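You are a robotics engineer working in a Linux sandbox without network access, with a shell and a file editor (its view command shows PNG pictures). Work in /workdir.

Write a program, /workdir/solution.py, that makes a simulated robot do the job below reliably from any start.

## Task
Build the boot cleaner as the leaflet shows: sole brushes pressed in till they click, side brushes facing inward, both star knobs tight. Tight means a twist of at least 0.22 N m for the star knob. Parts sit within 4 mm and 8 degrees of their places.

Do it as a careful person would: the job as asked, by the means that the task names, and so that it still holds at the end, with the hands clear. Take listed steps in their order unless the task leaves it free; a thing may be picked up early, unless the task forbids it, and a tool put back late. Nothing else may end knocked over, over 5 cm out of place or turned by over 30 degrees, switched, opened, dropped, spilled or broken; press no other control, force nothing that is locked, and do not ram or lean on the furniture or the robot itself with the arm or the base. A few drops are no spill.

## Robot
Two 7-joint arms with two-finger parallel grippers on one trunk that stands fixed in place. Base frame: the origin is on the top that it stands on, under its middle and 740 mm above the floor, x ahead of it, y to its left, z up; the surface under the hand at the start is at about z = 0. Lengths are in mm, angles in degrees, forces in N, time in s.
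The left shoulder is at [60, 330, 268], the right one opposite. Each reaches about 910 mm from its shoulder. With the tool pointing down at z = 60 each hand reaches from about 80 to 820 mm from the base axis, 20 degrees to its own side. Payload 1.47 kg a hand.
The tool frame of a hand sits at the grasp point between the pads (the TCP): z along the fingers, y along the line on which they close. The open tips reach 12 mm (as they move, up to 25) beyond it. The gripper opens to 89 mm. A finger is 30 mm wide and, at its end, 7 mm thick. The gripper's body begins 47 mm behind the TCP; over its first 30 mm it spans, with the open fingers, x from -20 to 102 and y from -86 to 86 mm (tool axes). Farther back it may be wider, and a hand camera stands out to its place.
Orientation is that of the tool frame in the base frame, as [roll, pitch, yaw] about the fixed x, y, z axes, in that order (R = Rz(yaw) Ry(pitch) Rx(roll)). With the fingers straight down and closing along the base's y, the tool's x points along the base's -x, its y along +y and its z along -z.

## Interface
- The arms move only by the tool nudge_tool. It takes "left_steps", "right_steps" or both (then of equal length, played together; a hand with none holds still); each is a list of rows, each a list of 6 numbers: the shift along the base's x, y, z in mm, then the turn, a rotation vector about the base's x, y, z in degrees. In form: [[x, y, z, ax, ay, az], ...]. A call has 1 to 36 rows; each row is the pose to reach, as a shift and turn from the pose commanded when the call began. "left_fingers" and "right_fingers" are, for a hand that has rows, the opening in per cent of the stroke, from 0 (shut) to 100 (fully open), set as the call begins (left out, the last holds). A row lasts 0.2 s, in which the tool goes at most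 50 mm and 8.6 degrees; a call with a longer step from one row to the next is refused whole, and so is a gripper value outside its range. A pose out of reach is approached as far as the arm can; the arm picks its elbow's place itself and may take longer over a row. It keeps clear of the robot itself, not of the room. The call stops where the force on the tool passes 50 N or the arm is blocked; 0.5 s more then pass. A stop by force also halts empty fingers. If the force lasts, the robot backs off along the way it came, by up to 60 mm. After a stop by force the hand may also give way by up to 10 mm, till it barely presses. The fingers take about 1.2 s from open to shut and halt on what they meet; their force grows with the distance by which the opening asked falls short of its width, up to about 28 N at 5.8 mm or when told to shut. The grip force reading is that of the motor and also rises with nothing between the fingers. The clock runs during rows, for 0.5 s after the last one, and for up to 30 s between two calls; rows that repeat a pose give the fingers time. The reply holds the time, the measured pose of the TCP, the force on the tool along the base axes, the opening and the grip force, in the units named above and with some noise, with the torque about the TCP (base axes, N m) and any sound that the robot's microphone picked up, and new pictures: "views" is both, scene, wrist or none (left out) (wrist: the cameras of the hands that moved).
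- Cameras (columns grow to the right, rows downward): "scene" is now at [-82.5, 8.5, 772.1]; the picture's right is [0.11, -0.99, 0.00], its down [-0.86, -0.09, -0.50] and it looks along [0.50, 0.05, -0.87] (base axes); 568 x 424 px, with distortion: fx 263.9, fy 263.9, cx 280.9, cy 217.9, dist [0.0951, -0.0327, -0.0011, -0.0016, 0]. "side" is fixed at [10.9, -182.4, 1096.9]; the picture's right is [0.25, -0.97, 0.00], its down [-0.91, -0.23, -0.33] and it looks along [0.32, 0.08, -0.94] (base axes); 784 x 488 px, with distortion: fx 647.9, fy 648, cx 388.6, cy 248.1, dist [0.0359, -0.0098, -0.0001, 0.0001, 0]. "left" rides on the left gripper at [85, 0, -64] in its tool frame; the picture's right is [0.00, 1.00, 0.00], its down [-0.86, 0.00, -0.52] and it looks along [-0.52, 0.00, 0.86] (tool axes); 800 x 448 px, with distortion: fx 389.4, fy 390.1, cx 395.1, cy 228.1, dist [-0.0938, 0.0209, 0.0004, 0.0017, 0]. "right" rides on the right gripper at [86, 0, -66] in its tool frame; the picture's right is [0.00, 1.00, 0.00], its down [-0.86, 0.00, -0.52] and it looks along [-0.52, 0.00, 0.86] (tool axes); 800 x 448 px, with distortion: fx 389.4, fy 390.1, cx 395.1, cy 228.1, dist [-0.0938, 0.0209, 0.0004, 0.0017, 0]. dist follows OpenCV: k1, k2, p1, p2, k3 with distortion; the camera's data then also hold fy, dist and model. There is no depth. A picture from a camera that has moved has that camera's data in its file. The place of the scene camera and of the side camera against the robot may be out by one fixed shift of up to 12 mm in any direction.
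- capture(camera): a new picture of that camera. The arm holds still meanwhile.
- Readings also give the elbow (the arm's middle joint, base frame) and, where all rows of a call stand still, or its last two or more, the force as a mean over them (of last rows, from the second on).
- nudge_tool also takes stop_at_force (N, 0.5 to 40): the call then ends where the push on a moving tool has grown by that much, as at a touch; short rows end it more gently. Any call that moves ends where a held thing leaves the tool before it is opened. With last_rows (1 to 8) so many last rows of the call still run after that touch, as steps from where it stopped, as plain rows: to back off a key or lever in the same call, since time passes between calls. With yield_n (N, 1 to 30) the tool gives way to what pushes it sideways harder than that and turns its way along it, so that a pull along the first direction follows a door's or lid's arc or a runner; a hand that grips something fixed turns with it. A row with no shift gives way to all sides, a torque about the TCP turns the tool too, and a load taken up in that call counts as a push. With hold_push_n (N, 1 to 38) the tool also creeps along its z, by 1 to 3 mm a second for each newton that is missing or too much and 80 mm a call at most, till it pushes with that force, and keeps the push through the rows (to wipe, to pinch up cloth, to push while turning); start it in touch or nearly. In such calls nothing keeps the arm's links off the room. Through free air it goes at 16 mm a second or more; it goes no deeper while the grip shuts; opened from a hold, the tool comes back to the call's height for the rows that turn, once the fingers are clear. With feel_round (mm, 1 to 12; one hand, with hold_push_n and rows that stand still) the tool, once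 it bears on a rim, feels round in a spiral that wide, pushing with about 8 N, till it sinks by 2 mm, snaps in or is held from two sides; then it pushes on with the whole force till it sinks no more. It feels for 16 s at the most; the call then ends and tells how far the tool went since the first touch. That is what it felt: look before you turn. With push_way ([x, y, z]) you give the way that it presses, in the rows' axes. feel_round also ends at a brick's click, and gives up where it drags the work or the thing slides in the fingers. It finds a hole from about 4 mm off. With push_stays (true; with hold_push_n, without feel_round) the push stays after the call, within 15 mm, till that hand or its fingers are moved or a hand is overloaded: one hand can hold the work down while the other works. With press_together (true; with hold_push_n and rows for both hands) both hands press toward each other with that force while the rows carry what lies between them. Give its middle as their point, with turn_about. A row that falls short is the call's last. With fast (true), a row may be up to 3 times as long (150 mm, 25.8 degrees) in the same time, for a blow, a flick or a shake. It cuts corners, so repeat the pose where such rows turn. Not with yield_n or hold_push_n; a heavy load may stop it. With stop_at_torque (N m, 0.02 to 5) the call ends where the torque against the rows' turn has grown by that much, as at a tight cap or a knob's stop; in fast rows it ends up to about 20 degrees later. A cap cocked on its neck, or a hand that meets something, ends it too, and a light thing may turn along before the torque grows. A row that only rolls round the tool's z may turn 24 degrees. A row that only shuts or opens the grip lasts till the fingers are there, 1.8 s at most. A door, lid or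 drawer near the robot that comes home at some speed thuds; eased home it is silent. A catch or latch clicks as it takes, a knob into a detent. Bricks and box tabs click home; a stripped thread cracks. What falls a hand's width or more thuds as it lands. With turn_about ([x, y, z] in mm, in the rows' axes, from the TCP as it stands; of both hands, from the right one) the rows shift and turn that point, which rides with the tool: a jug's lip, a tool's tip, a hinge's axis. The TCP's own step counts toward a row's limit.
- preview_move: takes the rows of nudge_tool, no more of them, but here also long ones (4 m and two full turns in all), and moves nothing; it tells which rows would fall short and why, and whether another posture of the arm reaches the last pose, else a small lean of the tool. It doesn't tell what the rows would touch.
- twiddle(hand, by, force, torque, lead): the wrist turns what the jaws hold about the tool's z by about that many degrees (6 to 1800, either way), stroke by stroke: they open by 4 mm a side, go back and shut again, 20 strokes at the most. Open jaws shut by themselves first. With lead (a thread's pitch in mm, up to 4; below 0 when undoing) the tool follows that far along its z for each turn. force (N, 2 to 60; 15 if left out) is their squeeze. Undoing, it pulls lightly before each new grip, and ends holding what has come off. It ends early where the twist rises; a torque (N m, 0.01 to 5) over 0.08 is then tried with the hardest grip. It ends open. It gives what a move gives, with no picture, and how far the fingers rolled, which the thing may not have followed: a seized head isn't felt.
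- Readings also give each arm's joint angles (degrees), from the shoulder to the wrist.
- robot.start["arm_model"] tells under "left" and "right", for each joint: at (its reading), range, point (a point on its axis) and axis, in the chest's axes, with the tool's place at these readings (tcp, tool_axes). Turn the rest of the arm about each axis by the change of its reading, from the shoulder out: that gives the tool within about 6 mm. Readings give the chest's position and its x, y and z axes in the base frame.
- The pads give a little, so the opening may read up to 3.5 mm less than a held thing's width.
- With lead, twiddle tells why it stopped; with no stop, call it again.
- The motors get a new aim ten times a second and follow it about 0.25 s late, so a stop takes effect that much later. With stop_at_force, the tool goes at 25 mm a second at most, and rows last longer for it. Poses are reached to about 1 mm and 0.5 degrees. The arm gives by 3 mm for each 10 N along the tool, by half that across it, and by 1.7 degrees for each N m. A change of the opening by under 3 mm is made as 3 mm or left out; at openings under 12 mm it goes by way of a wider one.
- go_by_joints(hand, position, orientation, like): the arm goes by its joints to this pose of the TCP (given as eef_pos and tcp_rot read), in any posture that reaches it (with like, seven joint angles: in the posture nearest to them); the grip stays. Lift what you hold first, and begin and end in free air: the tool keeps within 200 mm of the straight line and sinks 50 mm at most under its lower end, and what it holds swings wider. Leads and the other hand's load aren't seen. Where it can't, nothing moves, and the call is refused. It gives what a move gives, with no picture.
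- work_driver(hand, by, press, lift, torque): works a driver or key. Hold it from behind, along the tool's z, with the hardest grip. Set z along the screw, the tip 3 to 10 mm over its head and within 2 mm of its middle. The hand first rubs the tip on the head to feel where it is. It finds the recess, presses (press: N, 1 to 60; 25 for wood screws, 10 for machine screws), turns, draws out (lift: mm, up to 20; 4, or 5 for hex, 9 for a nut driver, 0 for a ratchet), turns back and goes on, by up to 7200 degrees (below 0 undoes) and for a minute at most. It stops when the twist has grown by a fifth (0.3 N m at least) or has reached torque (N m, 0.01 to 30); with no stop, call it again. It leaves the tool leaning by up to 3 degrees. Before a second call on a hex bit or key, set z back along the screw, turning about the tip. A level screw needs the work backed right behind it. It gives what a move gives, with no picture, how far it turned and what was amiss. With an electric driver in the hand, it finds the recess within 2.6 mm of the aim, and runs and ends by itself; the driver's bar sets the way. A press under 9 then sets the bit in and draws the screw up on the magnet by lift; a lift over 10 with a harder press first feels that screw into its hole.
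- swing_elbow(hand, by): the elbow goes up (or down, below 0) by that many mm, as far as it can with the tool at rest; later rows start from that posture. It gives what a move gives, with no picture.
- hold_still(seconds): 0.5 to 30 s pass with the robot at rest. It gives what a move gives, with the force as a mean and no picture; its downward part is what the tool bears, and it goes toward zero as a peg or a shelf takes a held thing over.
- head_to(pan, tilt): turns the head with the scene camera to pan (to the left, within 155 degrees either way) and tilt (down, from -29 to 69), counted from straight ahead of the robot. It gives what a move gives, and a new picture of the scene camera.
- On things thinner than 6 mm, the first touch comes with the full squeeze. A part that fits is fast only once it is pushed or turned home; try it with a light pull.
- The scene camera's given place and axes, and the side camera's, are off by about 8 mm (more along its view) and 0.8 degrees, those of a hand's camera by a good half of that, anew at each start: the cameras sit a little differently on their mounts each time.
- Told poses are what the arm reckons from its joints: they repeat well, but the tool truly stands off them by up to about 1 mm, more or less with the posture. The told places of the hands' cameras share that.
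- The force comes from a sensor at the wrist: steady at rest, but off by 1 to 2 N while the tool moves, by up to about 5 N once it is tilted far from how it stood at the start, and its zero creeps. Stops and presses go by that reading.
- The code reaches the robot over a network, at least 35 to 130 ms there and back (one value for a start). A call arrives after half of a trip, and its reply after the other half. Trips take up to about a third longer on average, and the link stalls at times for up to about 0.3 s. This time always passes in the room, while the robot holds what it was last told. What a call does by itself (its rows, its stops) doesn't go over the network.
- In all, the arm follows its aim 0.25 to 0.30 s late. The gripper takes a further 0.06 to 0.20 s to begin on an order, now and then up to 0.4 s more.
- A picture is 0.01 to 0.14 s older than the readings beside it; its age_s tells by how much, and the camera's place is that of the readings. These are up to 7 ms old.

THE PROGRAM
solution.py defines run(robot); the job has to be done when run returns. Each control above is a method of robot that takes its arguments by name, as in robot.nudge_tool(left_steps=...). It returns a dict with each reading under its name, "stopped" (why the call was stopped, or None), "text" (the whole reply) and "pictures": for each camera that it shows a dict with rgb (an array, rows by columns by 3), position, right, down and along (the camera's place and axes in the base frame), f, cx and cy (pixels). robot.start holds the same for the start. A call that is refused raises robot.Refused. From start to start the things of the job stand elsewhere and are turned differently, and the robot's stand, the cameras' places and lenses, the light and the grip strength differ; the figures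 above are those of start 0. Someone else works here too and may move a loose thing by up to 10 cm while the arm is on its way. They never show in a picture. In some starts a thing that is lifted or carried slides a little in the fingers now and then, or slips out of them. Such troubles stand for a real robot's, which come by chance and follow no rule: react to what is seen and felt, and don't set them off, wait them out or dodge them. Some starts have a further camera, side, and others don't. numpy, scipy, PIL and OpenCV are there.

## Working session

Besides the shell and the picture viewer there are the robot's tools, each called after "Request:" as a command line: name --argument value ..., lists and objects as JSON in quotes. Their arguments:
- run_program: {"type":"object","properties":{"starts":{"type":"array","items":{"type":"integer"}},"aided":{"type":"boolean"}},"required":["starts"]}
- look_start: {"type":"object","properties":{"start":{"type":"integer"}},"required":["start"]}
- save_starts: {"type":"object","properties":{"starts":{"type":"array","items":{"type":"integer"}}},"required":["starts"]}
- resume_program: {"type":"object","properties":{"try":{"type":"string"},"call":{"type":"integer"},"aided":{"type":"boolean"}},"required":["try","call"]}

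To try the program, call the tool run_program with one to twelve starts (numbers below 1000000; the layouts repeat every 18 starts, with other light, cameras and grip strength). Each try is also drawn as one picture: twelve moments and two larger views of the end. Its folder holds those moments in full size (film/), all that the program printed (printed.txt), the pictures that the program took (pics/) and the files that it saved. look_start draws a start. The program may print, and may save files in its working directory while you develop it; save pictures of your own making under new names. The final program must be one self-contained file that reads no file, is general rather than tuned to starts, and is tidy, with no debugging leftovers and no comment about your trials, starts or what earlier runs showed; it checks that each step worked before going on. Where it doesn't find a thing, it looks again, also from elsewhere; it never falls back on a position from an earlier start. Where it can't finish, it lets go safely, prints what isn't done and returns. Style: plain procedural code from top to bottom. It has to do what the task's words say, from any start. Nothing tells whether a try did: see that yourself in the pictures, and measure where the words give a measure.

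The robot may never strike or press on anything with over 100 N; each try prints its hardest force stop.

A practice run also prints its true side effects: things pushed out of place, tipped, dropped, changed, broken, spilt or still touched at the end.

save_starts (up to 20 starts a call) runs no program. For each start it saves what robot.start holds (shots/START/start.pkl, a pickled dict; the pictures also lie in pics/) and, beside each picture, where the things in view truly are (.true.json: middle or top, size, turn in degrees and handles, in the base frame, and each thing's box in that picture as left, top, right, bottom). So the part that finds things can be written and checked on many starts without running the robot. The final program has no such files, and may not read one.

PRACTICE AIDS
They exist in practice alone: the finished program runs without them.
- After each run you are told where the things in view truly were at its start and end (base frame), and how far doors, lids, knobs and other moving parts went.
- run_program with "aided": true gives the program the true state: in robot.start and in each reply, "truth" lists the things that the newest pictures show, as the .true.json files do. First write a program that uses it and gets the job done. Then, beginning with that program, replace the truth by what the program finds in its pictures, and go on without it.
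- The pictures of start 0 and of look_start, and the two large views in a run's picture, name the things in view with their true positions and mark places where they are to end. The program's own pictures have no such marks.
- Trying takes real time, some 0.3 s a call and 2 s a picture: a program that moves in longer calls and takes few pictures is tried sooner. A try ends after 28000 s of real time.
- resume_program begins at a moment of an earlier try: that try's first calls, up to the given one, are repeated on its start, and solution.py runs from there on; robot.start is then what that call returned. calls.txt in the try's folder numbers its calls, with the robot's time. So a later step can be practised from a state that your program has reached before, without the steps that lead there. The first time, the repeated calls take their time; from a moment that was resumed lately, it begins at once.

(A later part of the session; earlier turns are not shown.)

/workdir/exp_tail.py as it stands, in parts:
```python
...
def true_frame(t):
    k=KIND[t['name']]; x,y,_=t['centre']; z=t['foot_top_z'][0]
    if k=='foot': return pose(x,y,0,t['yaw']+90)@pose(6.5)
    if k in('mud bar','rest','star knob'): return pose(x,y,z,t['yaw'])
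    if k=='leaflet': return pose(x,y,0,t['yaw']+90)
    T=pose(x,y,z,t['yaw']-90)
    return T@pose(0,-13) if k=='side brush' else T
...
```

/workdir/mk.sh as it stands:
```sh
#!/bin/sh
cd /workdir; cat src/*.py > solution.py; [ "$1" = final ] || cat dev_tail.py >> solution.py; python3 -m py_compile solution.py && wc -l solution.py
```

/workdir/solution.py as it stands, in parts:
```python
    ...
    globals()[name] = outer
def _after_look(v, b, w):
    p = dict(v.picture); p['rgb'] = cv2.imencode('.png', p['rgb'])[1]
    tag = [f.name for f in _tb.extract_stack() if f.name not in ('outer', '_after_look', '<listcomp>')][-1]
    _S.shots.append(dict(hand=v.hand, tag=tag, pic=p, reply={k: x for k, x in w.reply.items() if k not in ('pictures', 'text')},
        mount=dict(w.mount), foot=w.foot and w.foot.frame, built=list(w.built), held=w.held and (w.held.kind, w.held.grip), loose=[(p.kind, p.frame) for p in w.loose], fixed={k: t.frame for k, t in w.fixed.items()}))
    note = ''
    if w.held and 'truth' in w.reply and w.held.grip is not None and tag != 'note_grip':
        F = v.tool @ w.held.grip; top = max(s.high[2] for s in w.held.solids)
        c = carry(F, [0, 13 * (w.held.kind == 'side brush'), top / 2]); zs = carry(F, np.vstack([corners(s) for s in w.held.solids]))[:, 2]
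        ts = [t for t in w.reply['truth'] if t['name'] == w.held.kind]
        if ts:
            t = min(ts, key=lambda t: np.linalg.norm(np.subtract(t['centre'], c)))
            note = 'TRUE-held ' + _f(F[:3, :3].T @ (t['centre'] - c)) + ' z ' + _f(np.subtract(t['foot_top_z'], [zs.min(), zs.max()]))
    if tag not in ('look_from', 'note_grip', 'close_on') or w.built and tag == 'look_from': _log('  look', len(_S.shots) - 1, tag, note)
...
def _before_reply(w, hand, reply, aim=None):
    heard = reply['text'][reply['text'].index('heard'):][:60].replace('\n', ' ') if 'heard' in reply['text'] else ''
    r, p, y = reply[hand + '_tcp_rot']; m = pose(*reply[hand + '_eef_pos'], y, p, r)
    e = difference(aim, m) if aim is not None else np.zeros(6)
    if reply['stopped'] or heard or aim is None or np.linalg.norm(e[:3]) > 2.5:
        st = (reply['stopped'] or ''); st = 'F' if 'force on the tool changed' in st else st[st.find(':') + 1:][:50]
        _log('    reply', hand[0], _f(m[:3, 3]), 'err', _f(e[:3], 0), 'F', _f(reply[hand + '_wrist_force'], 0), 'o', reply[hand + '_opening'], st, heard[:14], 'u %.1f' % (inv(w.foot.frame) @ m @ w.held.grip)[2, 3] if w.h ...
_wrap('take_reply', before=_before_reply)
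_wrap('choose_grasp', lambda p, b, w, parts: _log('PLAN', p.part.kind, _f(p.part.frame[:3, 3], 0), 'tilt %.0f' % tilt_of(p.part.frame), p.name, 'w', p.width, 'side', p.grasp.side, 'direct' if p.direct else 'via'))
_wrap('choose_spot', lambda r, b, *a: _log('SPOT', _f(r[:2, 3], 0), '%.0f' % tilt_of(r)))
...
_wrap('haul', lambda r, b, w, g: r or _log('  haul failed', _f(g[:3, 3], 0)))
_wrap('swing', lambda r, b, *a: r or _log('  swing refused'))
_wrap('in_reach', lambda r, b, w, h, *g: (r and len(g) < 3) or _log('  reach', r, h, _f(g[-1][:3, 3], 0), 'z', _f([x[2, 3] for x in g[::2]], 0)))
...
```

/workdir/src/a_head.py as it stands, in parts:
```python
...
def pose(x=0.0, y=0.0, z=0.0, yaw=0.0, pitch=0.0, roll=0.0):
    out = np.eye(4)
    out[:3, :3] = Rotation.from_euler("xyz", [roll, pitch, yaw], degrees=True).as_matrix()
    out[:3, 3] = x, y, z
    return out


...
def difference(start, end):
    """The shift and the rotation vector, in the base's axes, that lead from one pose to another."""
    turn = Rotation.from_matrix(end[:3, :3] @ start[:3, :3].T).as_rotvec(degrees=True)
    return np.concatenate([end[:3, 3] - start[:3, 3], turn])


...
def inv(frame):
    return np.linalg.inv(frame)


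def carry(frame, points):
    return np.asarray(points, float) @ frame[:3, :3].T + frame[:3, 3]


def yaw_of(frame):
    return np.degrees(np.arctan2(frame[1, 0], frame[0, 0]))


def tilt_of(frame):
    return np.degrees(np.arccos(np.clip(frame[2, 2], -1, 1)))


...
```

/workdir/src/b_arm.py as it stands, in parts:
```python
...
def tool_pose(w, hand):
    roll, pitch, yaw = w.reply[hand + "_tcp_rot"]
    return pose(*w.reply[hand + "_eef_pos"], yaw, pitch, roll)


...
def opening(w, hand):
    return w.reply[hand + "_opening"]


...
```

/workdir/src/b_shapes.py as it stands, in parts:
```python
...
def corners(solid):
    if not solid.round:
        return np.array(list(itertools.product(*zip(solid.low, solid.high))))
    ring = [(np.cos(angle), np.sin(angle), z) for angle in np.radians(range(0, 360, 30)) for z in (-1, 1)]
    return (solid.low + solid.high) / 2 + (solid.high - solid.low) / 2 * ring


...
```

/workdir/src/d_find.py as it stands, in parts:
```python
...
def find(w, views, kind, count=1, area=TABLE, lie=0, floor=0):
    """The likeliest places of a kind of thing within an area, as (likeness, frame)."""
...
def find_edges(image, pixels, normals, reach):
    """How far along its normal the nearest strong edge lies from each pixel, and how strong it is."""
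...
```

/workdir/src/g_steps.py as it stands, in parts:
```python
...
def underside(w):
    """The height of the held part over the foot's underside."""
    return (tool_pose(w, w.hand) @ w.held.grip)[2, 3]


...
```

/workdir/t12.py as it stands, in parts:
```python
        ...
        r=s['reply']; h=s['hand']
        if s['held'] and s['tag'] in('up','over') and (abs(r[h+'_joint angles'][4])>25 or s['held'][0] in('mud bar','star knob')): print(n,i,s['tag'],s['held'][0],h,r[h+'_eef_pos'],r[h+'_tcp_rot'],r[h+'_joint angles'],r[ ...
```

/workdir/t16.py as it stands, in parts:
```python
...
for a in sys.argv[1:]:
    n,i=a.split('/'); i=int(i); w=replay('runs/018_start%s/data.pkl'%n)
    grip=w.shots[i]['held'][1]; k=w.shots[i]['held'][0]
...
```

```bash
cd /workdir; cat src/e_plan.py src/f_see.py
```

```text
# ---------------------------------------------------------------- planning

# The parts in the leaflet's order. width: between the pads; tips: height of the finger tips over the
# part's underside; offset: of the grip along the part; release: the opening to let go with; entry and
# bottom: heights of the underside where the part first meets its seat and where it comes to rest;
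# leeway: how far above the bottom it still counts as in.
PARTS = {
    "sole brush": SimpleNamespace(width=42, tips=8.5, offset=32, release=48, entry=20, bottom=13.3, leeway=1.5,
                                  seats=[pose(0, y) for y in (0, -56, 56)]),
    "mud bar": SimpleNamespace(width=6, tips=22, offset=25, release=14, entry=40, bottom=PLATE_TOP, leeway=2.5,
                               seats=[pose(-87.5, 0, 0, 90)]),
    "side brush": SimpleNamespace(width=30, tips=72, offset=0, release=50, entry=ROD_TOP, bottom=PLATE_TOP, leeway=3,
                                  seats=[pose(0, -ROD), pose(0, ROD, 0, 180)]),
    "rain cover": SimpleNamespace(width=38, tips=2.5, offset=0, release=56, entry=97, bottom=85, leeway=3,
                                  seats=[pose(0, -ROD), pose(0, ROD)]),
    "star knob": SimpleNamespace(width=35.5, tips=7, offset=0, release=52, entry=ROD_TOP, bottom=107, leeway=1.3,
                                 seats=[pose(0, -ROD), pose(0, ROD)]),
}
HOVER = 110.0  # how far back from its grip the hand looks at a part
BACK = pose(z=-HOVER)


def seated(w, kind=None):
    """The parts that are built in, at their places in the base frame."""
    return [thing(its_kind, w.foot.frame @ place) for its_kind, place in w.built if kind in (None, its_kind)]


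def free_seats(w, kind):
    taken = [place for its_kind, place in w.built if its_kind == kind]
    return [seat for seat in PARTS[kind].seats if all(apart(seat, at_height(place, 0))[0] > 20 for place in taken)]


def surroundings(w, but=None):
    """All that stands about on the table, apart from the foot and what is built onto it."""
    return [other for other in w.loose if other is not but] + list(w.fixed.values())


def obstacles(w, but=None):
    return surroundings(w, but) + ([w.foot] + seated(w) if w.foot else [])


def hand_points(width, held=None):
    """Points that fill the hand and the part that it holds, in the tool's frame."""
    points = filling(HAND + finger_solids(width))
    return points if held is None else np.vstack([points, carry(held.grip, filling(held.solids))])


def space_for(w, tool, points, others):
    """The room that the hand's points have among the others and the robot's trunk; none below the table."""
    placed = carry(tool, points)
    return room(placed, others + w.trunk) if placed[:, 2].min() > 0.5 else -40.0


def strain(w, hand, tool):
    """How far a pose is from where the arm works best."""
    bearing, distance = bearing_of(w, hand, tool)
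    return abs(distance - 380) / 20 + abs(wrap(yaw_of(tool) - bearing)) / 30 + tilt_of(tool @ FLIP) / 5


def waypoint(w, hand, tool, height):
    """The pose above this one, and clear of the arm's own shoulder, from which the arm can swing."""
    out = tool[:2, 3] - shoulder(w, hand)
    out *= max(200 / np.linalg.norm(out) - 1, 0)
    return pose(*out, max(height - tool[2, 3], 0)) @ tool


def reaches(w, hand, tools, swivel):
    """Whether the arm gets to all these poses, and up and away from the last, with this roll of the forearm."""
    if min(bearing_of(w, other_hand(hand), tool)[1] for tool in tools) < 220:
        return False
    postures = (posture(w, hand, tool, swivel) for tool in tools + [waypoint(w, hand, tools[-1], 260)])
    return all(angles is not None and abs(angles[6]) < 165 for angles in postures)


def turns_of(kind):
    """The turns about its upright axis after which a part is as before."""
    return {"star knob": range(0, 360, 60), "side brush": (0,)}.get(kind, (0, 180))


def seats_for(w, hand, part, grip, swivel):
    """The free places on the foot that suit this hand and grip, the best first. The middle sole brush leads."""
    kind = part.kind
    choice, points = [], hand_points(PARTS[kind].release)
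    for seat, turn in itertools.product(free_seats(w, kind)[:3 if w.built else 1], turns_of(kind)):
        place = seat @ pose(z=PARTS[kind].bottom, yaw=turn)
        tool = w.foot.frame @ place @ inv(grip)
        space = space_for(w, tool, points, surroundings(w, part))
        if space > 5 and reaches(w, hand, [tool], swivel):
            choice.append((strain(w, hand, tool) - min(space, 25), place))
    return [place for _, place in sorted(choice, key=first)]


def open_spots(w, but):
    """Places on the table between the things that are known to stand on it, with the free room round each."""
    others = obstacles(w, but)
    ys = [other.frame[1, 3] for other in others]
    points = np.vstack([carry(other.frame, filling(other.solids)) for other in others])[:, :2]
    return [(pose(x, y), np.linalg.norm(points - (x, y), axis=1).min())
            for x, y in itertools.product(range(170, 600, 20), np.arange(min(ys), max(ys), 20))]


def spots_for(w):
    """Frames in which to put the held part down, the best first: upright if the hand allows, and handy to take anew."""
    part, hand = w.held, w.hand
    others, outline = obstacles(w, part), filling([box(-75, 75, -45, 45, 0, 10)])
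    points, grasp = hand_points(part.width + 16), inv(part.grip)
    across = (pose(roll=-part.side) @ grasp)[:2, 1]
    square = pose(yaw=-np.degrees(np.arctan2(across[0], -across[1]))) @ pose(roll=-part.side)
    for pitch in (0, 12, -12, 54, -54, 90, -90, 102, -102) if part.kind == "star knob" else (0,):
        stance = pose(pitch=pitch) @ square
        stance = raised(stance, -min(carry(stance, filling(part.solids))[:, 2].min(), 0))
        if carry(stance @ grasp, points)[:, 2].min() < -2:
            continue
        choice = []
        for (spot, free), turn in itertools.product(open_spots(w, part), range(-180, 180, 30)):
            bearing, distance = bearing_of(w, hand, spot)
            frame = spot @ pose(yaw=bearing + turn)
            if 270 < distance < 560 and free > 45:
                way, turning = apart(frame @ stance @ grasp, w.aim[hand])
                choice.append((way / 15 + turning / 20 - room(carry(frame, outline), others), frame @ stance))
        for _, frame in sorted(choice, key=first)[:150]:
            tool, anew = frame @ grasp, thing(part.kind, level(frame))
            if space_for(w, raised(tool, 3), points, others) > 8 and reaches(w, hand, [tool], w.swivel):
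                if tilt_of(frame) > 20 or choose_grasp(w, [anew], part, (0,), 50):
                    yield frame


def grasp_on(kind, side=0, turn=0, offset=None, lean=0, rise=0):
    """A way to hold a part: the tool's pose in the part's frame, and the width between the pads.

    The side tells from where the hand comes, as a turn about the part's length from its top. The
    turn tells at which end the camera is, and the lean tips the hand about the line of its pads.
    """
    data = PARTS[kind]
    tips, middle, width = data.tips, 0.0, data.width
    if side:
        ends = [carry(pose(roll=-side), corners(solid)) for solid in SHAPES[kind]]
        heights = np.vstack(ends)[:, 2]
        tips = max(heights.max() - 20, heights.min() + 1)
        across = np.vstack([solid for solid in ends if solid[:, 2].max() > tips])[:, 1]
        middle, width = (across.min() + across.max()) / 2, np.ptp(across)
    tips += rise + 12 * abs(np.sin(np.radians(lean)))
    frame = pose(roll=side) @ pose(0, middle, tips, turn) @ pose(data.offset if offset is None else offset)
    return SimpleNamespace(tool=frame @ FLIP @ pose(pitch=lean) @ pose(z=-tip_length(width)), width=width, side=side)


def on_table(part):
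    """Whether a part lies flat on the table, or stands in the rest, so that its place is known exactly."""
    lowest = carry(part.frame, filling(part.solids))[:, 2].min()
    return abs(part.frame[2, 0]) < 1e-3 and lowest < (7 if part.kind == "mud bar" else 3)


def grasps_of(part):
    """The ways to take a part as it lies, as (awkwardness, grasp). Only those with none serve to build with."""
    kind, tilt = part.kind, tilt_of(part.frame)
    if kind == "star knob" and tilt > 25:
        uphill = np.degrees(np.arctan2(part.frame[2, 1], part.frame[2, 0]))
        turns = range(0, 360, 180 if tilt < 160 else 30)
        for turn, lean, depth in itertools.product(turns, range(-180, 180, 10), (9, 3)):
            tool = pose(z=18, yaw=uphill + turn) @ FLIP @ pose(pitch=lean) @ pose(z=depth - tip_length(35.5))
            if tilt_of(part.frame @ tool @ FLIP) < 62:
                yield 110 + abs(lean) - depth, SimpleNamespace(tool=tool, width=35.5, side=0)
        return
    own, exact = PARTS[kind].offset, tilt < 1 and on_table(part)
    turns, offsets = (range(0, 360, 30), {0}) if kind == "star knob" else ((0, 180), {own, -50, -25, 0, 25, 50})
    for side in (0, 90, -90, 180):
        if tilt_of(part.frame @ pose(roll=side)) < (40 if side else 60):
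            for turn, offset, lean, rise in itertools.product(turns, sorted(offsets), (0, -14, 14, -26, 26), (0, 4)):
                awkward = 100 + abs(side) + abs(lean) / 2 + abs(offset - 25 * bool(side)) / 3 + 3 * rise
                plain = exact and (offset, lean, rise) == (own, 0, 0)
                yield 0 if plain else awkward, grasp_on(kind, side, turn, offset, lean, rise)


def has_failed(w, hand, swivel, tool):
    return any(way == (hand, swivel) and np.all(apart(tool, old) < [10, 6]) for way, old in w.failed)


def choose_grasp(w, parts, but=None, swivels=(0, -168, 168), limit=np.inf):
    """The best way to take one of these parts that hasn't failed yet and costs less than the limit, or None."""
    best = None
    ways = [(awkward, part, grasp) for part in parts for awkward, grasp in grasps_of(part) if awkward < limit]
    for (awkward, part, grasp), extra in itertools.product(sorted(ways, key=first), (24, 12, 6)):
        least, width = awkward + (24 - extra) / 2, min(grasp.width + extra, FULL_OPENING)
        if least >= limit or width < grasp.width + 2:
            continue
        tool, points, others = part.frame @ grasp.tool, hand_points(width), obstacles(w, but or part)
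        space = min(space_for(w, tool @ pose(z=-back), points, others) for back in (0, HOVER / 2, HOVER))
        for hand, swivel in itertools.product(HANDS, swivels) if space > -4 else ():
            cost = least + 2 * max(22 - space, 0) + 60 * (space < 2) + strain(w, hand, tool) + 5 * (hand != w.hand)
            cost += {0: 0, -168: 25, 168: 35}[swivel]
            if cost < limit and not has_failed(w, hand, swivel, tool) and reaches(w, hand, [tool, tool @ BACK], swivel):
                direct = not awkward and bool(seats_for(w, hand, part, inv(grasp.tool), swivel))
                cost += 0 if direct or awkward else 100
                if cost < limit:
                    limit = cost
                    best = SimpleNamespace(part=part, hand=hand, swivel=swivel, grasp=grasp, width=width, direct=direct)
    return best


def meetings_for(w, grasp):
    """Frames in which to hold a part out, so that both hands slant down toward it from their own sides."""
    part, giver, taker = w.held, w.hand, other_hand(w.hand)
    tools = {giver: inv(part.grip), taker: grasp.tool}
    up, left = -tools["left"][:3, 2] - tools["right"][:3, 2], tools["right"][:3, 2] - tools["left"][:3, 2]
    stance = np.eye(4)
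    stance[:3, :3] = Rotation.align_vectors([[0, 0, 1], [0, 1, 0]], [up, left])[0].as_matrix()
    points = np.vstack([carry(tool, hand_points(70)) for tool in tools.values()] + [filling(part.solids)])
    tops, choice = skyline(obstacles(w, part)), []
    for x, y, turn in itertools.product(range(300, 500, 40), range(-120, 121, 40), (-40, -20, 0, 20, 40)):
        frame = raised(clear_of(tops, pose(x, y, 0, turn) @ stance, points), 10)
        choice.append((frame[2, 3] + abs(y) / 5 + abs(turn) / 2, frame))
    for _, frame in sorted(choice, key=first):
        if all(reaches(w, hand, [frame @ tool, frame @ tool @ BACK], 0) for hand, tool in tools.items()):
            if not has_failed(w, taker, 0, frame @ grasp.tool):
                yield frame


# ---------------------------------------------------------------- getting about

def travel(w, hand, goal, swivel=0, width=None):
    """Raises an empty hand, swings it over by the joints and lowers it to the goal. Tells whether it got there."""
    points, others = hand_points(max(opening(w, hand), width or 0)), obstacles(w) + w.trunk
    for floor in (165, 245, 325):
        start, end = (waypoint(w, hand, tool, floor) for tool in (w.aim[hand], goal))
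        angles = posture(w, hand, end, swivel)
        if angles is None:
            continue
        if width is not None or apart(start, w.aim[hand])[0] > 3:
            move(w, hand, start, width=width)
        path = (forward(w, hand, between)[0] for between in np.linspace(joints(w, hand), angles, 16))
        if min(room(carry(tool, points), others) for tool in path) < (15 if floor < 300 else 0):
            continue
        if swing(w, hand, end, angles) and in_reach(w, hand, goal):
            return apart(end, goal)[0] < 1 or move(w, hand, goal, step=30)
    return False


def ways_to(w, goal):
    """Ways to carry the held part to above the goal, the best first: just clear of the things, and off the trunk."""
    hand, start = w.hand, w.aim[w.hand]
    ends = [posture(w, hand, tool, w.swivel) for tool in (start, goal)]
    if ends[1] is None:
        return []
    ends[0] = joints(w, hand) if ends[0] is None else ends[0]
    coarse = [forward(w, hand, angles)[0] for angles in np.linspace(*ends, 9)]
    count = int(max(sum(map(apart, coarse, coarse[1:])) / [22, 7.5])) + 2
    direct = [forward(w, hand, angles)[0] for angles in np.linspace(*ends, count)]
    aside = np.cross(goal[:3, 3] - start[:3, 3], [0, 0, 1])
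    aside /= max(np.linalg.norm(aside), 200)
    tops, points, ways = skyline(obstacles(w, w.held)), hand_points(w.held.width, w.held), []
    held = carry(w.held.grip, filling(w.held.solids))
    for bulge in (0, 50, -50, 100, -100, 150, -150):
        bows = bulge * np.sin(np.linspace(0, np.pi, count))
        path = [clear_of(tops, pose(*aside * bow) @ tool, points) for tool, bow in zip(direct, bows)]
        heights = np.array([start[2, 3]] + [tool[2, 3] for tool in path] + [goal[2, 3]])
        heights = np.minimum(np.maximum.accumulate(heights)[2:], np.maximum.accumulate(heights[::-1])[:1:-1])
        path = [at_height(tool, z) for tool, z in zip(path, heights)]
        gaps = np.array([room(carry(tool, held), w.trunk) for tool in path])
        if gaps.min() > min(25, gaps[0] - 3, gaps[-1] - 3):
            ways.append((heights.mean() + abs(bulge) / 6 + 3 * (40 - gaps.min()), path))
    return [path for _, path in sorted(ways, key=first)]


def haul(w, goal):
    """Carries the held part to the goal, if there is a way that the arm can go. Tells whether it got there."""
    for path in ways_to(w, goal):
        if in_reach(w, w.hand, *path, goal):
            return move(w, w.hand, *path, step=36) and move(w, w.hand, goal, step=5, stop_at_force=15)
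    return False


def park(w, hand):
    """Brings a hand to its own side, out of the other's way. Tells whether it is there."""
    side = HANDS[hand]
    goal = pose(260, 700 * side, 380, 60 * side) @ FLIP
    return apart(w.aim[hand], goal)[0] < 20 or travel(w, hand, goal)


def use(w, hand):
    """Makes this the hand that works, and parks the other one."""
    w.hand = hand
    if not park(w, other_hand(hand)):
        raise Trouble(f"the {other_hand(hand)} hand can't get out of the way")


# ---------------------------------------------------------------- looking

FLAT = (10, 10, 0, 0, 0, 10)  # the slack of a thing that stands on something known
FREE = (5, 5, 3, 5, 5, 5)
SURVEYS = (  # x, y, yaw and pitch of the left hand; the right hand mirrors them
    ((380, 470, -90, 28), (500, 380, 0, 28), (330, 260, 90, 28), (250, 130, 0, 20), (480, 60, -90, 28)),
    ((260, 560, 60, 24), (520, 480, -60, 28), (560, 200, 70, 30), (280, 340, -20, 14), (330, 40, -70, 24)),
)


def look(w):
    w.reply = {**w.reply, **w.robot.capture(camera=w.hand)}
    return make_view(w, w.hand, w.reply["pictures"][w.hand])


def look_from(w, hand, goals):
    """A picture from each of these poses that the hand gets to, with its fingers shut."""
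    use(w, hand)
    return [look(w) for goal in goals if travel(w, hand, goal, width=0 if opening(w, hand) > 1 else None)]


def look_round(w, places):
    """Pictures of the table from above, by both hands."""
    views = []
    for hand in (w.hand, other_hand(w.hand)):
        side = HANDS[hand]
        views += look_from(w, hand, [pose(x, y * side, 390, yaw * side) @ FLIP @ pose(pitch=pitch)
                                     for x, y, yaw, pitch in places])
    return views


def look_about(w, frame):
    """Pictures of a place on the table from several sides."""
    views, place, points = [], pose(*frame[:2, 3]), hand_points(0)
    for hand in sorted(HANDS, key=lambda name: abs(bearing_of(w, name, place)[1] - 380) + 60 * (name != w.hand)):
        last = -np.inf
        for turn, pitch in itertools.product(range(-150, 181, 30), (5, 25, -10)):
            tool = place @ pose(yaw=bearing_of(w, hand, place)[0] + turn) @ FLIP @ pose(pitch=pitch) @ pose(60, 0, -200)
            if turn > last + 60 and space_for(w, tool, points, obstacles(w)) > 30 and reaches(w, hand, [tool], 0):
                seen = look_from(w, hand, [tool])
                views, last = views + seen, turn if seen else last
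        if len(views) > 2:
            break
    return views


def best_fit(w, views, starts, solids, slack, reaches=(6, 4, 3, 2), others=()):
    return max((fit(w, views, start, solids, slack, reaches, others) for start in starts), key=second)


def settle(w, views, kind, frame, others=()):
    """Fits a part that lies as the frame tells, from about where it is."""
    nudges = {"star knob": [pose(yaw=turn) for turn in (-20, 0, 20)],
              "sole brush": [pose(x, yaw=turn) for x in (-4, 0, 4) for turn in (-2, 2)]}.get(kind, [pose()])
    return best_fit(w, views, [frame @ nudge for nudge in nudges], SHAPES[kind], FLAT, (8, 5, 3, 2), others)


def calibrate(w, hand, views):
    """Looks at the foot from several sides, and fits its place together with the camera's seat on the hand."""
    views += look_from(w, hand, [pose(*w.foot.frame[:2, 3], height, yaw * HANDS[hand]) @ FLIP @ pose(pitch=10)
                                 for height, yaw in ((290, -130), (190, -130), (190, -40), (190, 50), (290, 80))])
    own = [view for view in views if view.hand == hand]
    frame, _ = fit(w, own, w.foot.frame, [PLATE], FLAT, (30, 15, 8, 5), name="green", calibrate=True)
    frame, _ = best_fit(w, own, [frame, frame @ pose(-13, yaw=180)], FOOT, FLAT, (4, 3))
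    w.foot.frame, share = fit(w, own, frame, FOOT, FLAT, (4, 3, 2, 2), calibrate=True)
    if share < 0.55:
        raise Trouble(f"the {hand} hand's pictures of the foot don't agree")
    w.calibrated.add(hand)
    for view in own:
        blank_robot(w, view)


def list_parts(w, views):
    """Finds the parts as they are laid out. Tells whether none is missing."""
    for view in views if "leaflet" in w.fixed else ():
        blank_out(w, view, w.fixed["leaflet"].frame, SHAPES["leaflet"], 3)
    w.loose = []
    for kind, data in PARTS.items():
        in_rest = kind == "mud bar"
        for likeness, frame in find(w, views, "rest" if in_rest else kind, len(data.seats)):
            if likeness > 0.45:
                w.loose.append(thing(kind, settle(w, views, kind, raised(frame, 6 * in_rest))[0]))
                if in_rest:
                    w.fixed["rest"] = thing("rest", at_height(w.loose[-1].frame, 0))
    return len(w.loose) == sum(len(data.seats) for data in PARTS.values())


def survey(w):
    """Finds the foot, the leaflet and the loose parts; looks again from elsewhere while any is missing."""
    views = []
    for hand in HANDS:
        move(w, hand, at_height(w.aim[hand], 400))
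    for places in SURVEYS:
        views += look_round(w, places)
        likeness, frame = find(w, views, "leaflet")[0]
        if likeness > 0.45:
            w.fixed["leaflet"] = thing("leaflet", frame)
        if w.foot is None:
            likeness, frame = find(w, views, "foot")[0]
            if likeness < 0.6:
                continue
            w.foot = thing("foot", frame)
            for hand in (w.hand, other_hand(w.hand)):
                calibrate(w, hand, views)
        if list_parts(w, views):
            return
    if w.foot is None:
        raise Trouble("the foot isn't to be seen")


def around(frame, by):
    x, y = frame[:2, 3]
    return x - by, x + by, y - by, y + by


def is_known(w, kind, frame, but=None):
    """Whether another part of the kind is known to be at this frame."""
    return any(other is not but and other.kind == kind and np.linalg.norm((other.frame - frame)[:2, 3]) < 20
               for other in w.loose + seated(w))


def identify(w, views, kind, area):
    """The frame of a part that has gone astray in an area, however it lies and on whatever; or None."""
    others, found = obstacles(w), []
    for lie, floor in itertools.product(LIES[kind], (0, 18, 45, 97)) if views else ():
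        for likeness, frame in find(w, views, kind, 3, area, lie, floor):
            if likeness < 0.25 or is_known(w, kind, frame):
                continue
            rested = come_to_rest(kind, frame, others) if floor else frame
            rise = carry(rested, filling(SHAPES[kind]))[:, 2].mean() - carry(frame, filling(SHAPES[kind]))[:, 2].mean()
            if rise < -min(floor - 1, 20) and floor:
                continue
            frame, share = settle(w, views, kind, rested, others)
            if floor:
                frame, share = fit(w, views, come_to_rest(kind, frame, others), SHAPES[kind], FREE, (6, 4, 3, 2), others)
            sunk = max(-room(carry(frame, filling(SHAPES[kind], 6)), others), 0)
            found.append((share + likeness / 2 - 0.04 * bool(floor) - 0.02 * sunk, frame))
    score, frame = max(found, key=first, default=(0, None))
    return frame if score > 0.55 else None


def search(w, kind, last):
    """Looks for a missing part, first where it last was and then all over the table."""
    frame = None if last is None else identify(w, look_about(w, last), kind, around(last, 170))
    for places in SURVEYS:
        if frame is None:
            rough = identify(w, look_round(w, places), kind, TABLE)
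            frame = None if rough is None else identify(w, look_about(w, rough), kind, around(rough, 60))
    if frame is None:
        raise Trouble(f"a {kind} isn't to be found")
    w.loose.append(thing(kind, frame))


def see_part(w, part):
    """Finds an upright part again in a picture from above it, and notes where it is now. Tells whether it is there."""
    view, kind, others = look(w), part.kind, obstacles(w, part)
    frame, share = settle(w, [view], kind, part.frame, others)
    found = [frame for likeness, frame in find(w, [view], kind, 3, around(part.frame, 130), 0, part.frame[2, 3])
             if likeness > 0.5 and not is_known(w, kind, frame, part)]
    nearest = min(found, key=lambda frame: apart(frame, part.frame)[0], default=None)
    if nearest is not None:
        again = settle(w, [view], kind, nearest, others)
        frame, share = again if apart(nearest, frame)[0] > 8 or again[1] > share else (frame, share)
    if share < 0.35:
        return False
    part.frame = min((frame @ pose(yaw=turn) for turn in turns_of(kind)), key=lambda frame: apart(frame, part.frame)[1])
    return True


def see_between(w, part, grasp):
    """Measures how a part sits between the shut pads, which have squared it up, and notes its edges in the picture.

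    Tells how well the picture shows the part there.
    """
    view, grip = look(w), inv(grasp.tool)
    grip[[0, 2], 3] = (inv(view.tool) @ part.frame)[[0, 2], 3]
    slack = (3, 3, 0, 0, 0, 10) if part.kind == "star knob" else (3, 1, 0, 0, 0, 0)
    starts = [view.tool @ pose(x) @ grip for x in (0, -2, 2, -4, 4, -6, 6)]
    frame, share = best_fit(w, [view], starts, part.solids, slack)
    grip[0, 3] = (inv(view.tool) @ frame)[0, 3] if share > 0.35 else grip[0, 3]
    part.marks = match_edges(view, eye_of(w, view), frame, part.solids, (), 3, view.colour)
    part.grip, part.width, part.side = grip, opening(w, w.hand), grasp.side
    return share


def grip_holds(view, marks):
    """Whether the held part's edges, along and across it, still show where they were when it was taken."""
    offsets = find_edges(view.colour, marks.pixels, marks.normals, 6)[0]
    clear, across = marks.clarity > 0.4, abs(marks.normals[:, 1]) > 0.7
    groups = offsets[clear & across], offsets[clear & ~across]
    return all(np.median(abs(group)) < 2.5 for group in groups if len(group) > 2)


def see_foot(w, view):
    """Measures the foot's place, past what is held and what is built onto it. Tells whether it was there."""
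    blank_out(w, view, view.tool @ w.held.grip, w.held.solids, 15)
    frame, share = fit(w, [view], w.foot.frame, FOOT, (5, 5, 0, 0, 0, 0), (9, 6, 4, 3, 2),
                       seated(w) + surroundings(w, w.held))
    if share > 0.48:
        w.foot.frame = frame
    return share > 0.48


def see_seated(w, part, place):
    """Whether a picture shows the part in its place on the foot."""
    view, frame = look(w), w.foot.frame @ place
    starts = [frame @ pose(yaw=turn) for turn in ((-20, 0, 20) if part.kind == "star knob" else (0,))]
    found, share = best_fit(w, [view], starts, part.solids, (3, 3, 1, 0, 0, 10), (8, 5, 3, 2), obstacles(w, part))
    return share > 0.35 and apart(found, frame)[0] < 4
```

```bash
cd /workdir; cat src/g_steps.py
```

```text
# ---------------------------------------------------------------- the steps

# Shifts of the tool at which to try a seat, nearest first. The camera is less sure along the tool's x.
SEARCH = sorted(((1.8 * (column + row % 2 / 2), 1.3 * row) for column in range(-3, 4) for row in range(-2, 3)),
                key=lambda shift: np.hypot(shift[0] / 1.4, shift[1]))[:23]


def set_fingers(w, width):
    move(w, w.hand, w.aim[w.hand], width=width)


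def close_on(w, part, grasp, width, leeway=0):
    """Feels its way in along the fingers and grips. Tells whether the part is held.

    With no leeway, the fingers must get all the way in, and the part must be as wide as it should.
    """
    hand, tool = w.hand, part.frame @ grasp.tool
    if not in_reach(w, hand, tool):
        return False
    there = move(w, hand, tool, step=5, stop_at_force=5)
    if not there and apart(w.aim[hand], tool)[0] < leeway:
        there = move(w, hand, w.aim[hand] @ pose(z=-1 - tips_gain(width, grasp.width)))
    if there:
        set_fingers(w, 0)
        if opening(w, hand) > 4 and abs(opening(w, hand) - grasp.width) < 3.5 + 2 * leeway:
            if see_between(w, part, grasp) > 0.35 or leeway:
                return True
        set_fingers(w, width)
    move(w, hand, tool @ BACK, step=20)
    return False


def take(w, plan):
    """Looks at a part from above and grips it. Tells whether the hand now holds it."""
    part, grasp, expected = plan.part, plan.grasp, plan.part.frame
    upright = on_table(part) and tilt_of(expected) < 1
    use(w, plan.hand)
    w.failed.append(((plan.hand, plan.swivel), expected @ grasp.tool))
    if not travel(w, w.hand, expected @ grasp.tool @ BACK, plan.swivel, plan.width):
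        return False
    if upright:
        if not see_part(w, part):
            raise Lost(part, "isn't where it was")
        if part.kind == "mud bar" and expected[2, 3] > 3:
            w.fixed["rest"].frame = at_height(part.frame, 0)
        if part.kind == "star knob":
            grasp.tool = pose(yaw=yaw_of(expected) - yaw_of(part.frame)) @ grasp.tool
        if np.any(apart(expected @ grasp.tool, part.frame @ grasp.tool) > [12, 8]):
            w.failed.pop()
            return False
    if close_on(w, part, grasp, plan.width, 0 if upright else 8):
        w.held, w.swivel = part, plan.swivel
        w.failed.pop()
    elif not upright:
        raise Lost(part, "couldn't be gripped as it lies")
    return w.held is part


def let_go(w, width, back):
    """Opens the fingers and draws them back along their length."""
    w.held = None
    set_fingers(w, min(width, FULL_OPENING))
    move(w, w.hand, w.aim[w.hand] @ pose(z=-back), step=20)


def put_down(w):
    """Sets the held part down on a free spot of the table."""
    part = w.held
    frame = next((spot for spot in itertools.islice(spots_for(w), 25) if haul(w, raised(spot @ inv(part.grip), 25))), None)
    if frame is None:
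        raise Trouble(f"the {part.kind} can't be brought to a free spot")
    move(w, w.hand, raised(frame @ inv(part.grip), -8), step=3, stop_at_force=5)
    let_go(w, part.width + 16, HOVER)
    part.frame = at_height(level(frame), 0)
    if tilt_of(frame) > 20:
        raise Lost(part, "has yet to be turned up")


def hand_over(w):
    """Passes the held part to the other hand, which takes it a quarter turn nearer to its top. Tells whether it did."""
    part, giver, taker = w.held, w.hand, other_hand(w.hand)
    grasp = grasp_on(part.kind, part.side - 90 * np.sign(part.side), 180 * (part.grip[0, 0] > 0),
                     max(PARTS[part.kind].offset, 25))
    if not any(haul(w, frame @ inv(part.grip)) for frame in itertools.islice(meetings_for(w, grasp), 12)):
        return False
    tool, width, release = part.frame @ grasp.tool, min(grasp.width + 30, FULL_OPENING), part.width + 20
    w.hand, w.held = taker, None
    passed = travel(w, taker, tool @ BACK, width=width) and close_on(w, part, grasp, width, 3)
    w.hand = giver
    if passed:
        let_go(w, release, HOVER)
    else:
        w.failed.append(((taker, 0), tool))
    w.held, w.swivel = part, 0
    use(w, taker if passed else giver)
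    return passed


def underside(w):
    """The height of the held part over the foot's underside."""
    return (tool_pose(w, w.hand) @ w.held.grip)[2, 3]


def lower_into(w, place):
    """Lowers the held part into its place on the foot, by sight and touch. Tells whether it went in."""
    part, data = w.held, PARTS[w.held.kind]

    def tool_at(height, shift):
        return w.foot.frame @ at_height(place, height) @ inv(part.grip) @ pose(*shift)

    if not grip_holds(view := look(w), part.marks):
        return False
    see_foot(w, view)
    for number, shift in enumerate(SEARCH):
        move(w, w.hand, tool_at(min(data.entry + 4, underside(w)), shift), step=6)
        for height, step, force in ((data.entry - 6, 1.5, 4), (data.bottom + 10, 5, 16), (data.bottom - 4, 1.5, 7)):
            if height < underside(w) and not move(w, w.hand, tool_at(height, shift), step=step, stop_at_force=force):
                break
        if underside(w) < data.bottom + data.leeway:
            return True
        move(w, w.hand, raised(w.aim[w.hand], 5), step=5)
        if number % 2 == 0 and not grip_holds(look(w), part.marks):
            break
    return False


def press_home(w, place):
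    """Presses on a sole brush's bristles with the shut fingers. Tells whether it clicked."""
    turn = 180 * (abs(wrap(yaw_of(w.aim[w.hand]) - yaw_of(w.foot.frame @ place))) > 90)
    for along, force in ((0, 26), (0, 38), (35, 38), (-35, 38)):
        if w.clicked:
            break
        touch = w.foot.frame @ place @ pose(along, 0, 38 + tip_length(0), turn) @ FLIP
        move(w, w.hand, raised(touch, 14), step=8, width=0)
        move(w, w.hand, raised(touch, -8), step=3, stop_at_force=4)
        take_reply(w, w.hand, w.robot.nudge_tool(**{w.hand + "_steps": [[0] * 6] * 8}, hold_push_n=force))
        move(w, w.hand, raised(w.aim[w.hand], 30), step=10)
    return w.clicked


def tighten(w):
    """Screws the held knob down its rod till the twist rises. Tells whether it did."""
    start, w.held = tool_pose(w, w.hand), None
    for _ in range(6):
        take_reply(w, w.hand, w.robot.twiddle(hand=w.hand, by=1800, lead=1.25, torque=0.4))
        if w.reply["stopped"]:
            break
    return "torque" in (w.reply["stopped"] or "") and start[2, 3] - tool_pose(w, w.hand)[2, 3] > 4


def build_in(w):
    """Carries the held part to a free seat and fits it there. If it doesn't go in, it stays in the hand."""
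    part, data = w.held, PARTS[w.held.kind]
    for place in seats_for(w, w.hand, part, part.grip, w.swivel):
        if haul(w, w.foot.frame @ at_height(place, max(data.entry, 45) + 18) @ inv(part.grip)):
            break
    else:
        return
    w.clicked = False
    if not lower_into(w, place):
        return
    if part.kind == "star knob":
        done, place = tighten(w), at_height(place, 100)
        let_go(w, data.release, 50)
    else:
        let_go(w, data.release, 50)
        done = press_home(w, place) if part.kind == "sole brush" else see_seated(w, part, place)
    if not done:
        raise Lost(part, "isn't fast in its seat")
    w.loose = [other for other in w.loose if other is not part]
    w.built.append((part.kind, place))
    w.failed.clear()


def fetch(w, kind):
    """Takes a part of the kind, those that lie on the foot first, and builds it in if the grip allows."""
    parts = [part for part in w.loose if part.kind == kind]
    in_way = [part for part in parts if room(carry(part.frame, filling(part.solids)), [w.foot] + seated(w)) < 8]
    plan = choose_grasp(w, in_way or parts)
    if plan is None:
        raise Trouble(f"no hand can take a {kind}")
    exact = on_table(plan.part) and not plan.swivel
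    if take(w, plan):
        while exact and plan.part.side and hand_over(w):
            plan.direct = kind == "mud bar" and not plan.part.side
        if plan.direct:
            build_in(w)


def note_loss(w, part):
    """Keeps a part that still hangs in the fingers in hand; strikes any other off the known parts."""
    if w.held:
        w.held = None
        set_fingers(w, 0)
        if opening(w, w.hand) > 4:
            w.held, part.width, part.grip = part, opening(w, w.hand), pose(z=8) @ part.grip
            return
    w.loose = [other for other in w.loose if other is not part]
    w.last_seen = part.frame


def build(w, kind):
    """Builds in all parts of a kind, whatever becomes of them on the way."""
    for _ in range(20 + 10 * len(PARTS[kind].seats)):
        if not free_seats(w, kind):
            return
        try:
            if w.held:
                put_down(w)
            elif sum(part.kind == kind for part in w.loose) < len(free_seats(w, kind)):
                search(w, kind, w.last_seen)
            else:
                fetch(w, kind)
        except Lost as lost:
            print(f"The {kind} {lost.args[1]}.")
            note_loss(w, lost.args[0])
    raise Trouble(f"a {kind} won't go into its place")


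def leave_off(w):
    """Sets down what is still held, straight down if need be, and takes both hands away."""
    with suppress(Trouble, w.robot.Refused):
        if w.held:
            put_down(w)
    with suppress(Trouble, w.robot.Refused):
        if w.held:
            move(w, w.hand, at_height(w.aim[w.hand], 20), step=4, stop_at_force=5)
            let_go(w, w.held.width + 16, HOVER)
    w.held = None
    for hand in (w.hand, other_hand(w.hand)):
        with suppress(w.robot.Refused):
            park(w, hand)


def new_world(robot):
    """What the program knows: the hands, the foot, the loose parts, those built in and the fixed things."""
    w = SimpleNamespace(robot=robot, reply=robot.start, hand="left", swivel=0, held=None, clicked=False, foot=None,
                        loose=[], built=[], fixed={}, failed=[], last_seen=None, calibrated=set(),
                        mount={hand: np.eye(4) for hand in HANDS})
    w.aim = {hand: tool_pose(w, hand) for hand in HANDS}
    w.trunk = [thing("head's post", pose())] + [thing("arm's base", pose(*shoulder(w, hand))) for hand in HANDS]
    return w


def run(robot):
    w = new_world(robot)
    try:
        survey(w)
        for kind in PARTS:
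            build(w, kind)
    except (Trouble, robot.Refused) as trouble:
        print(f"Stopped, since {trouble}.")
    leave_off(w)
    missing = [f"{len(free_seats(w, kind))} {kind}" for kind in PARTS if free_seats(w, kind)]
    print(f"Not built in: {', '.join(missing)}." if missing else "The boot cleaner is built.")
```

```bash
cd /workdir; cat > dev_tail.py <<'EOF'


# ======== development only
import pickle as _pk, time as _tm, traceback as _tb, inspect as _insp
_S = SimpleNamespace(w=None, log=open('log.txt', 'w'), shots=[], t0=_tm.time(), share=0, states=[])
def _log(*a):
    _S.log.write('%6.1f ' % (_S.w.reply['clock'] if _S.w else 0) + ' '.join(str(x) for x in a) + '\n'); _S.log.flush()
def _f(v, n=1): return '[' + ' '.join('%.*f' % (n, x) for x in np.ravel(v)) + ']'
def _d(a, b): return _f(difference(np.eye(4), inv(a) @ b), 1)
def _wrap(name, after=None, before=None):
    inner = globals()[name]
    def outer(*a, **k):
        if a and isinstance(a[0], SimpleNamespace) and hasattr(a[0], 'robot'): _S.w = a[0]
        b = before(*a, **k) if before else None
        try: r = inner(*a, **k)
        except Exception as e:
            if not getattr(e, 'logged', 0): _log(name, 'RAISED', type(e).__name__, e.args[-1] if e.args else ''); e.logged = 1
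            raise
        if after: after(r, b, *a, **k)
        return r
    globals()[name] = outer
def _state(w):
    return _pk.dumps({k: v for k, v in vars(w).items() if k not in ('robot', 'reply', 'trunk')})
def _after_look(v, b, w):
    p = dict(v.picture); p['rgb'] = cv2.imencode('.png', p['rgb'])[1]
    tag = [f.name for f in _tb.extract_stack() if f.name not in ('outer', '_after_look', '<listcomp>')][-1]
    _S.shots.append(dict(hand=v.hand, tag=tag, pic=p, reply={k: x for k, x in w.reply.items() if k not in ('pictures', 'text')},
        mount=dict(w.mount), foot=w.foot and w.foot.frame, built=list(w.built), held=w.held and (w.held.kind, w.held.grip), loose=[(p.kind, p.frame) for p in w.loose], fixed={k: t.frame for k, t in w.fixed.items()}))
    note = ''
    if w.held and 'truth' in w.reply and w.held.grip is not None:
        F = v.tool @ w.held.grip; top = max(s.high[2] for s in w.held.solids)
        c = carry(F, [0, 13 * (w.held.kind == 'side brush'), top / 2]); zs = carry(F, np.vstack([corners(s) for s in w.held.solids]))[:, 2]
        ts = [t for t in w.reply['truth'] if t['name'] == w.held.kind]
        if ts:
            t = min(ts, key=lambda t: np.linalg.norm(np.subtract(t['centre'], c)))
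            note = 'TRUE-held ' + _f(F[:3, :3].T @ (t['centre'] - c)) + ' z ' + _f(np.subtract(t['foot_top_z'], [zs.min(), zs.max()]))
    if tag not in ('look_from', 'see_between', 'close_on') or w.built and tag == 'look_from': _log('  look', len(_S.shots) - 1, tag, note)
_wrap('look', _after_look)
def _before_reply(w, hand, reply, aim=None):
    heard = reply['text'][reply['text'].index('heard'):][:60].replace('\n', ' ') if 'heard' in reply['text'] else ''
    r, p, y = reply[hand + '_tcp_rot']; m = pose(*reply[hand + '_eef_pos'], y, p, r)
    e = difference(aim, m) if aim is not None else np.zeros(6)
    if reply['stopped'] or heard or aim is None or np.linalg.norm(e[:3]) > 2.5:
        st = (reply['stopped'] or ''); st = 'F' if 'force on the tool changed' in st else st[st.find(':') + 1:][:50]
        _log('    reply', hand[0], _f(m[:3, 3]), 'err', _f(e[:3], 0), 'F', _f(reply[hand + '_wrist_force'], 0), 'o', reply[hand + '_opening'], st, heard[:14], 'u %.1f' % (m @ w.held.grip)[2, 3] if w.held and hand == w.hand else '')
_wrap('take_reply', before=_before_reply)
_wrap('take', before=lambda w, p: _log('PLAN', p.part.kind, _f(p.part.frame[:3, 3], 0), 'tilt %.0f' % tilt_of(p.part.frame), p.hand, p.swivel, 'w', p.width, 'side', p.grasp.side, 'direct' if p.direct else 'via'))
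_wrap('put_down', before=lambda w: _log('PUT DOWN'), after=lambda r, b, w: _log(' put down at', _f(tool_pose(w, w.hand)[:3, 3], 0)))
_wrap('hand_over', lambda r, b, w: _log('HANDED', r))
_wrap('travel', lambda r, b, w, h, g, *a, **k: r or _log('  travel', r, h, _f(g[:3, 3], 0)))
_wrap('haul', lambda r, b, w, g: _log('  haul', r, _f(g[:3, 3], 0)))
_wrap('swing', lambda r, b, *a: r or _log('  swing refused'))
_wrap('in_reach', lambda r, b, w, h, *g: r or _log('  reach', r, h, _f(g[-1][:3, 3], 0), len(g)))
_wrap('close_on', lambda r, b, w, p, g, *a: _log(' close_on', r, _d(inv(g.tool), p.grip) if r else '', '%.2f' % _S.share))
_wrap('fit', lambda r, b, *a, **k: setattr(_S, 'share', r[1]))
_wrap('best_fit', lambda r, b, *a, **k: (setattr(_S, 'share', r[1]), setattr(_S, 'frame', r[0])))
_wrap('see_part', lambda r, b, w, p: _log('  see_part', r, _d(b, p.frame), '%.2f' % _S.share), lambda w, p: p.frame)
def _gh(r, b, v, marks):
    o = find_edges(v.colour, marks.pixels, marks.normals, 6)[0]; a = abs(marks.normals[:, 1]) > 0.7; c = marks.clarity > 0.4
    _log('  grip_holds', r, *['%d:%.1f' % (len(g), np.median(abs(g)) if len(g) else 0) for g in (o[a & c], o[~a & c])])
_wrap('grip_holds', _gh)
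_wrap('see_foot', lambda r, b, w, v: _log('  see_foot', r, _d(b, w.foot.frame), '%.2f' % _S.share), lambda w, v: w.foot.frame)
_wrap('see_seated', lambda r, b, w, p, pl: _log('  see_seated', r, _d(w.foot.frame @ pl, _S.frame), '%.2f' % _S.share))
_wrap('identify', lambda r, b, w, v, k, a: _log('  identify', k, len(v), None if r is None else _f([*r[:3, 3], yaw_of(r), tilt_of(r)], 0)))
_wrap('lower_into', lambda r, b, w, p: _log(' lower_into', r, '%.1f' % underside(w), _f(p[:2, 3], 0)))
_wrap('press_home', lambda r, b, *a: _log(' press_home', r))
_wrap('tighten', lambda r, b, *a: _log(' tighten', r))
_wrap('calibrate', lambda r, b, w, h, v: _log('calib', h, _d(np.eye(4), w.mount[h]), _f([*w.foot.frame[:2, 3], yaw_of(w.foot.frame)]), '%.2f' % _S.share))
_wrap('list_parts', lambda r, b, w, v: _log('parts', r, *[p.kind[:4] + _f([*p.frame[:2, 3], yaw_of(p.frame)], 0) for p in w.loose]))
def _mark(w, *a): _S.states.append((w.reply['clock'], _state(w))); _log('state', len(_S.states) - 1)
_wrap('fetch', before=_mark); _wrap('search', before=_mark)
_run = run
def run(robot):
    try: _run(robot)
    finally:
        st = {k: v for k, v in robot.start.items() if k not in ('pictures', 'truth', 'text')}
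        _pk.dump(dict(start=st, shots=_S.shots, truth=[], states=_S.states), open('data.pkl', 'wb'))
        print('pictures', len(_S.shots), 'real s', round(_tm.time() - _S.t0), 'cpu', round(_tm.process_time()))
EOF
./mk.sh; cat lab2.py; cat t16.py | head -60; cat dbg_tail.py; ls runs | tail -20
```

```text
1490 solution.py
from lab import *
def replay(n):
    d=load(n)
    w=SimpleNamespace(robot=SimpleNamespace(start=d['start']),reply=None,aim={},mount=d['shots'][-1]['mount'],foot=None,calibrated=set(HANDS),trunk=[thing("head's post",pose())]+[thing("arm's base",pose(60,330*s)) for s in (-1,1)])
    w.shots=d['shots']
    return w
def shot(w,i):
    s=w.shots[i]; w.reply=s['reply']; w.hand=s['hand']
    w.foot=thing('foot',s['foot']) if s['foot'] is not None else None; w.built=s['built']; w.loose=[thing(k,f) for k,f in s['loose']]; w.fixed={k:thing(k,f) for k,f in s['fixed'].items()}
    w.held=None
    if s['held']:
        w.held=thing(s['held'][0],None); w.held.grip=s['held'][1]
    v=make_view(w,s['hand'],s['pic']); v.tag=s['tag']; v.truth=[(KIND[t['name']],true_frame(t)) for t in s['reply'].get('truth',[])]
    return v
from lab2 import *
import sys
ims=[]
for a in sys.argv[1:]:
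    n,i=a.split('/'); i=int(i); w=replay('runs/018_start%s/data.pkl'%n)
    grip=w.shots[i]['held'][1]; k=w.shots[i]['held'][0]
    v=shot(w,i-1); im=overlay(w,v,v.tool@grip,SHAPES[k],zoom=1,crop=False,gam=0.55)[:,200:600]
    cv2.putText(im,a,(5,20),0,0.7,(0,255,255),2); ims.append(im)
cv2.imwrite('/tmp/o.png',np.vstack([np.hstack(ims[j:j+4]) for j in range(0,len(ims),4)]))

import pickle
def run(robot):
    d=pickle.load(open('/workdir/runs/018_start33/data.pkl','rb')); s=d['shots'][-1]
    print([k for k in robot.start])
    r=robot.hold_still(seconds=0.5)
    robot.start.setdefault('arm_model',d['start']['arm_model'])
    w=SimpleNamespace(robot=robot,reply=r,hand='left',swivel=168,held=None,clicked=False)
    w.aim={h:tool_pose(w,h) for h in HANDS}; T=w.aim['left']; print(joints(w,'left'))
    def pv(name,*goals):
        rows=rows_of(T,poses_along(T,goals,30)); rows=rows[::-(len(rows)//36+1)][::-1]
        print(name,len(rows),robot.preview_move(left_steps=rows)['text'][:900])
    U=raised(T,60)
    for yaw in (5,-85,-175,95):
        pv('seat %d'%yaw,U,pose(398,18,155,yaw+180)@FLIP@pose(yaw=180))
    pv('out',U,pose(120,60)@U)
    pv('side',U,pose(100,-200)@U)
015_start20
015_start21
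016_start19
016_start20
016_start22
016_start23
016_start26
016_start27
016_start28
016_start29
017_start22
018_start30
018_start31
018_start32
018_start33
018_start34
018_start35
018_start36
018_start37
019_start33
```

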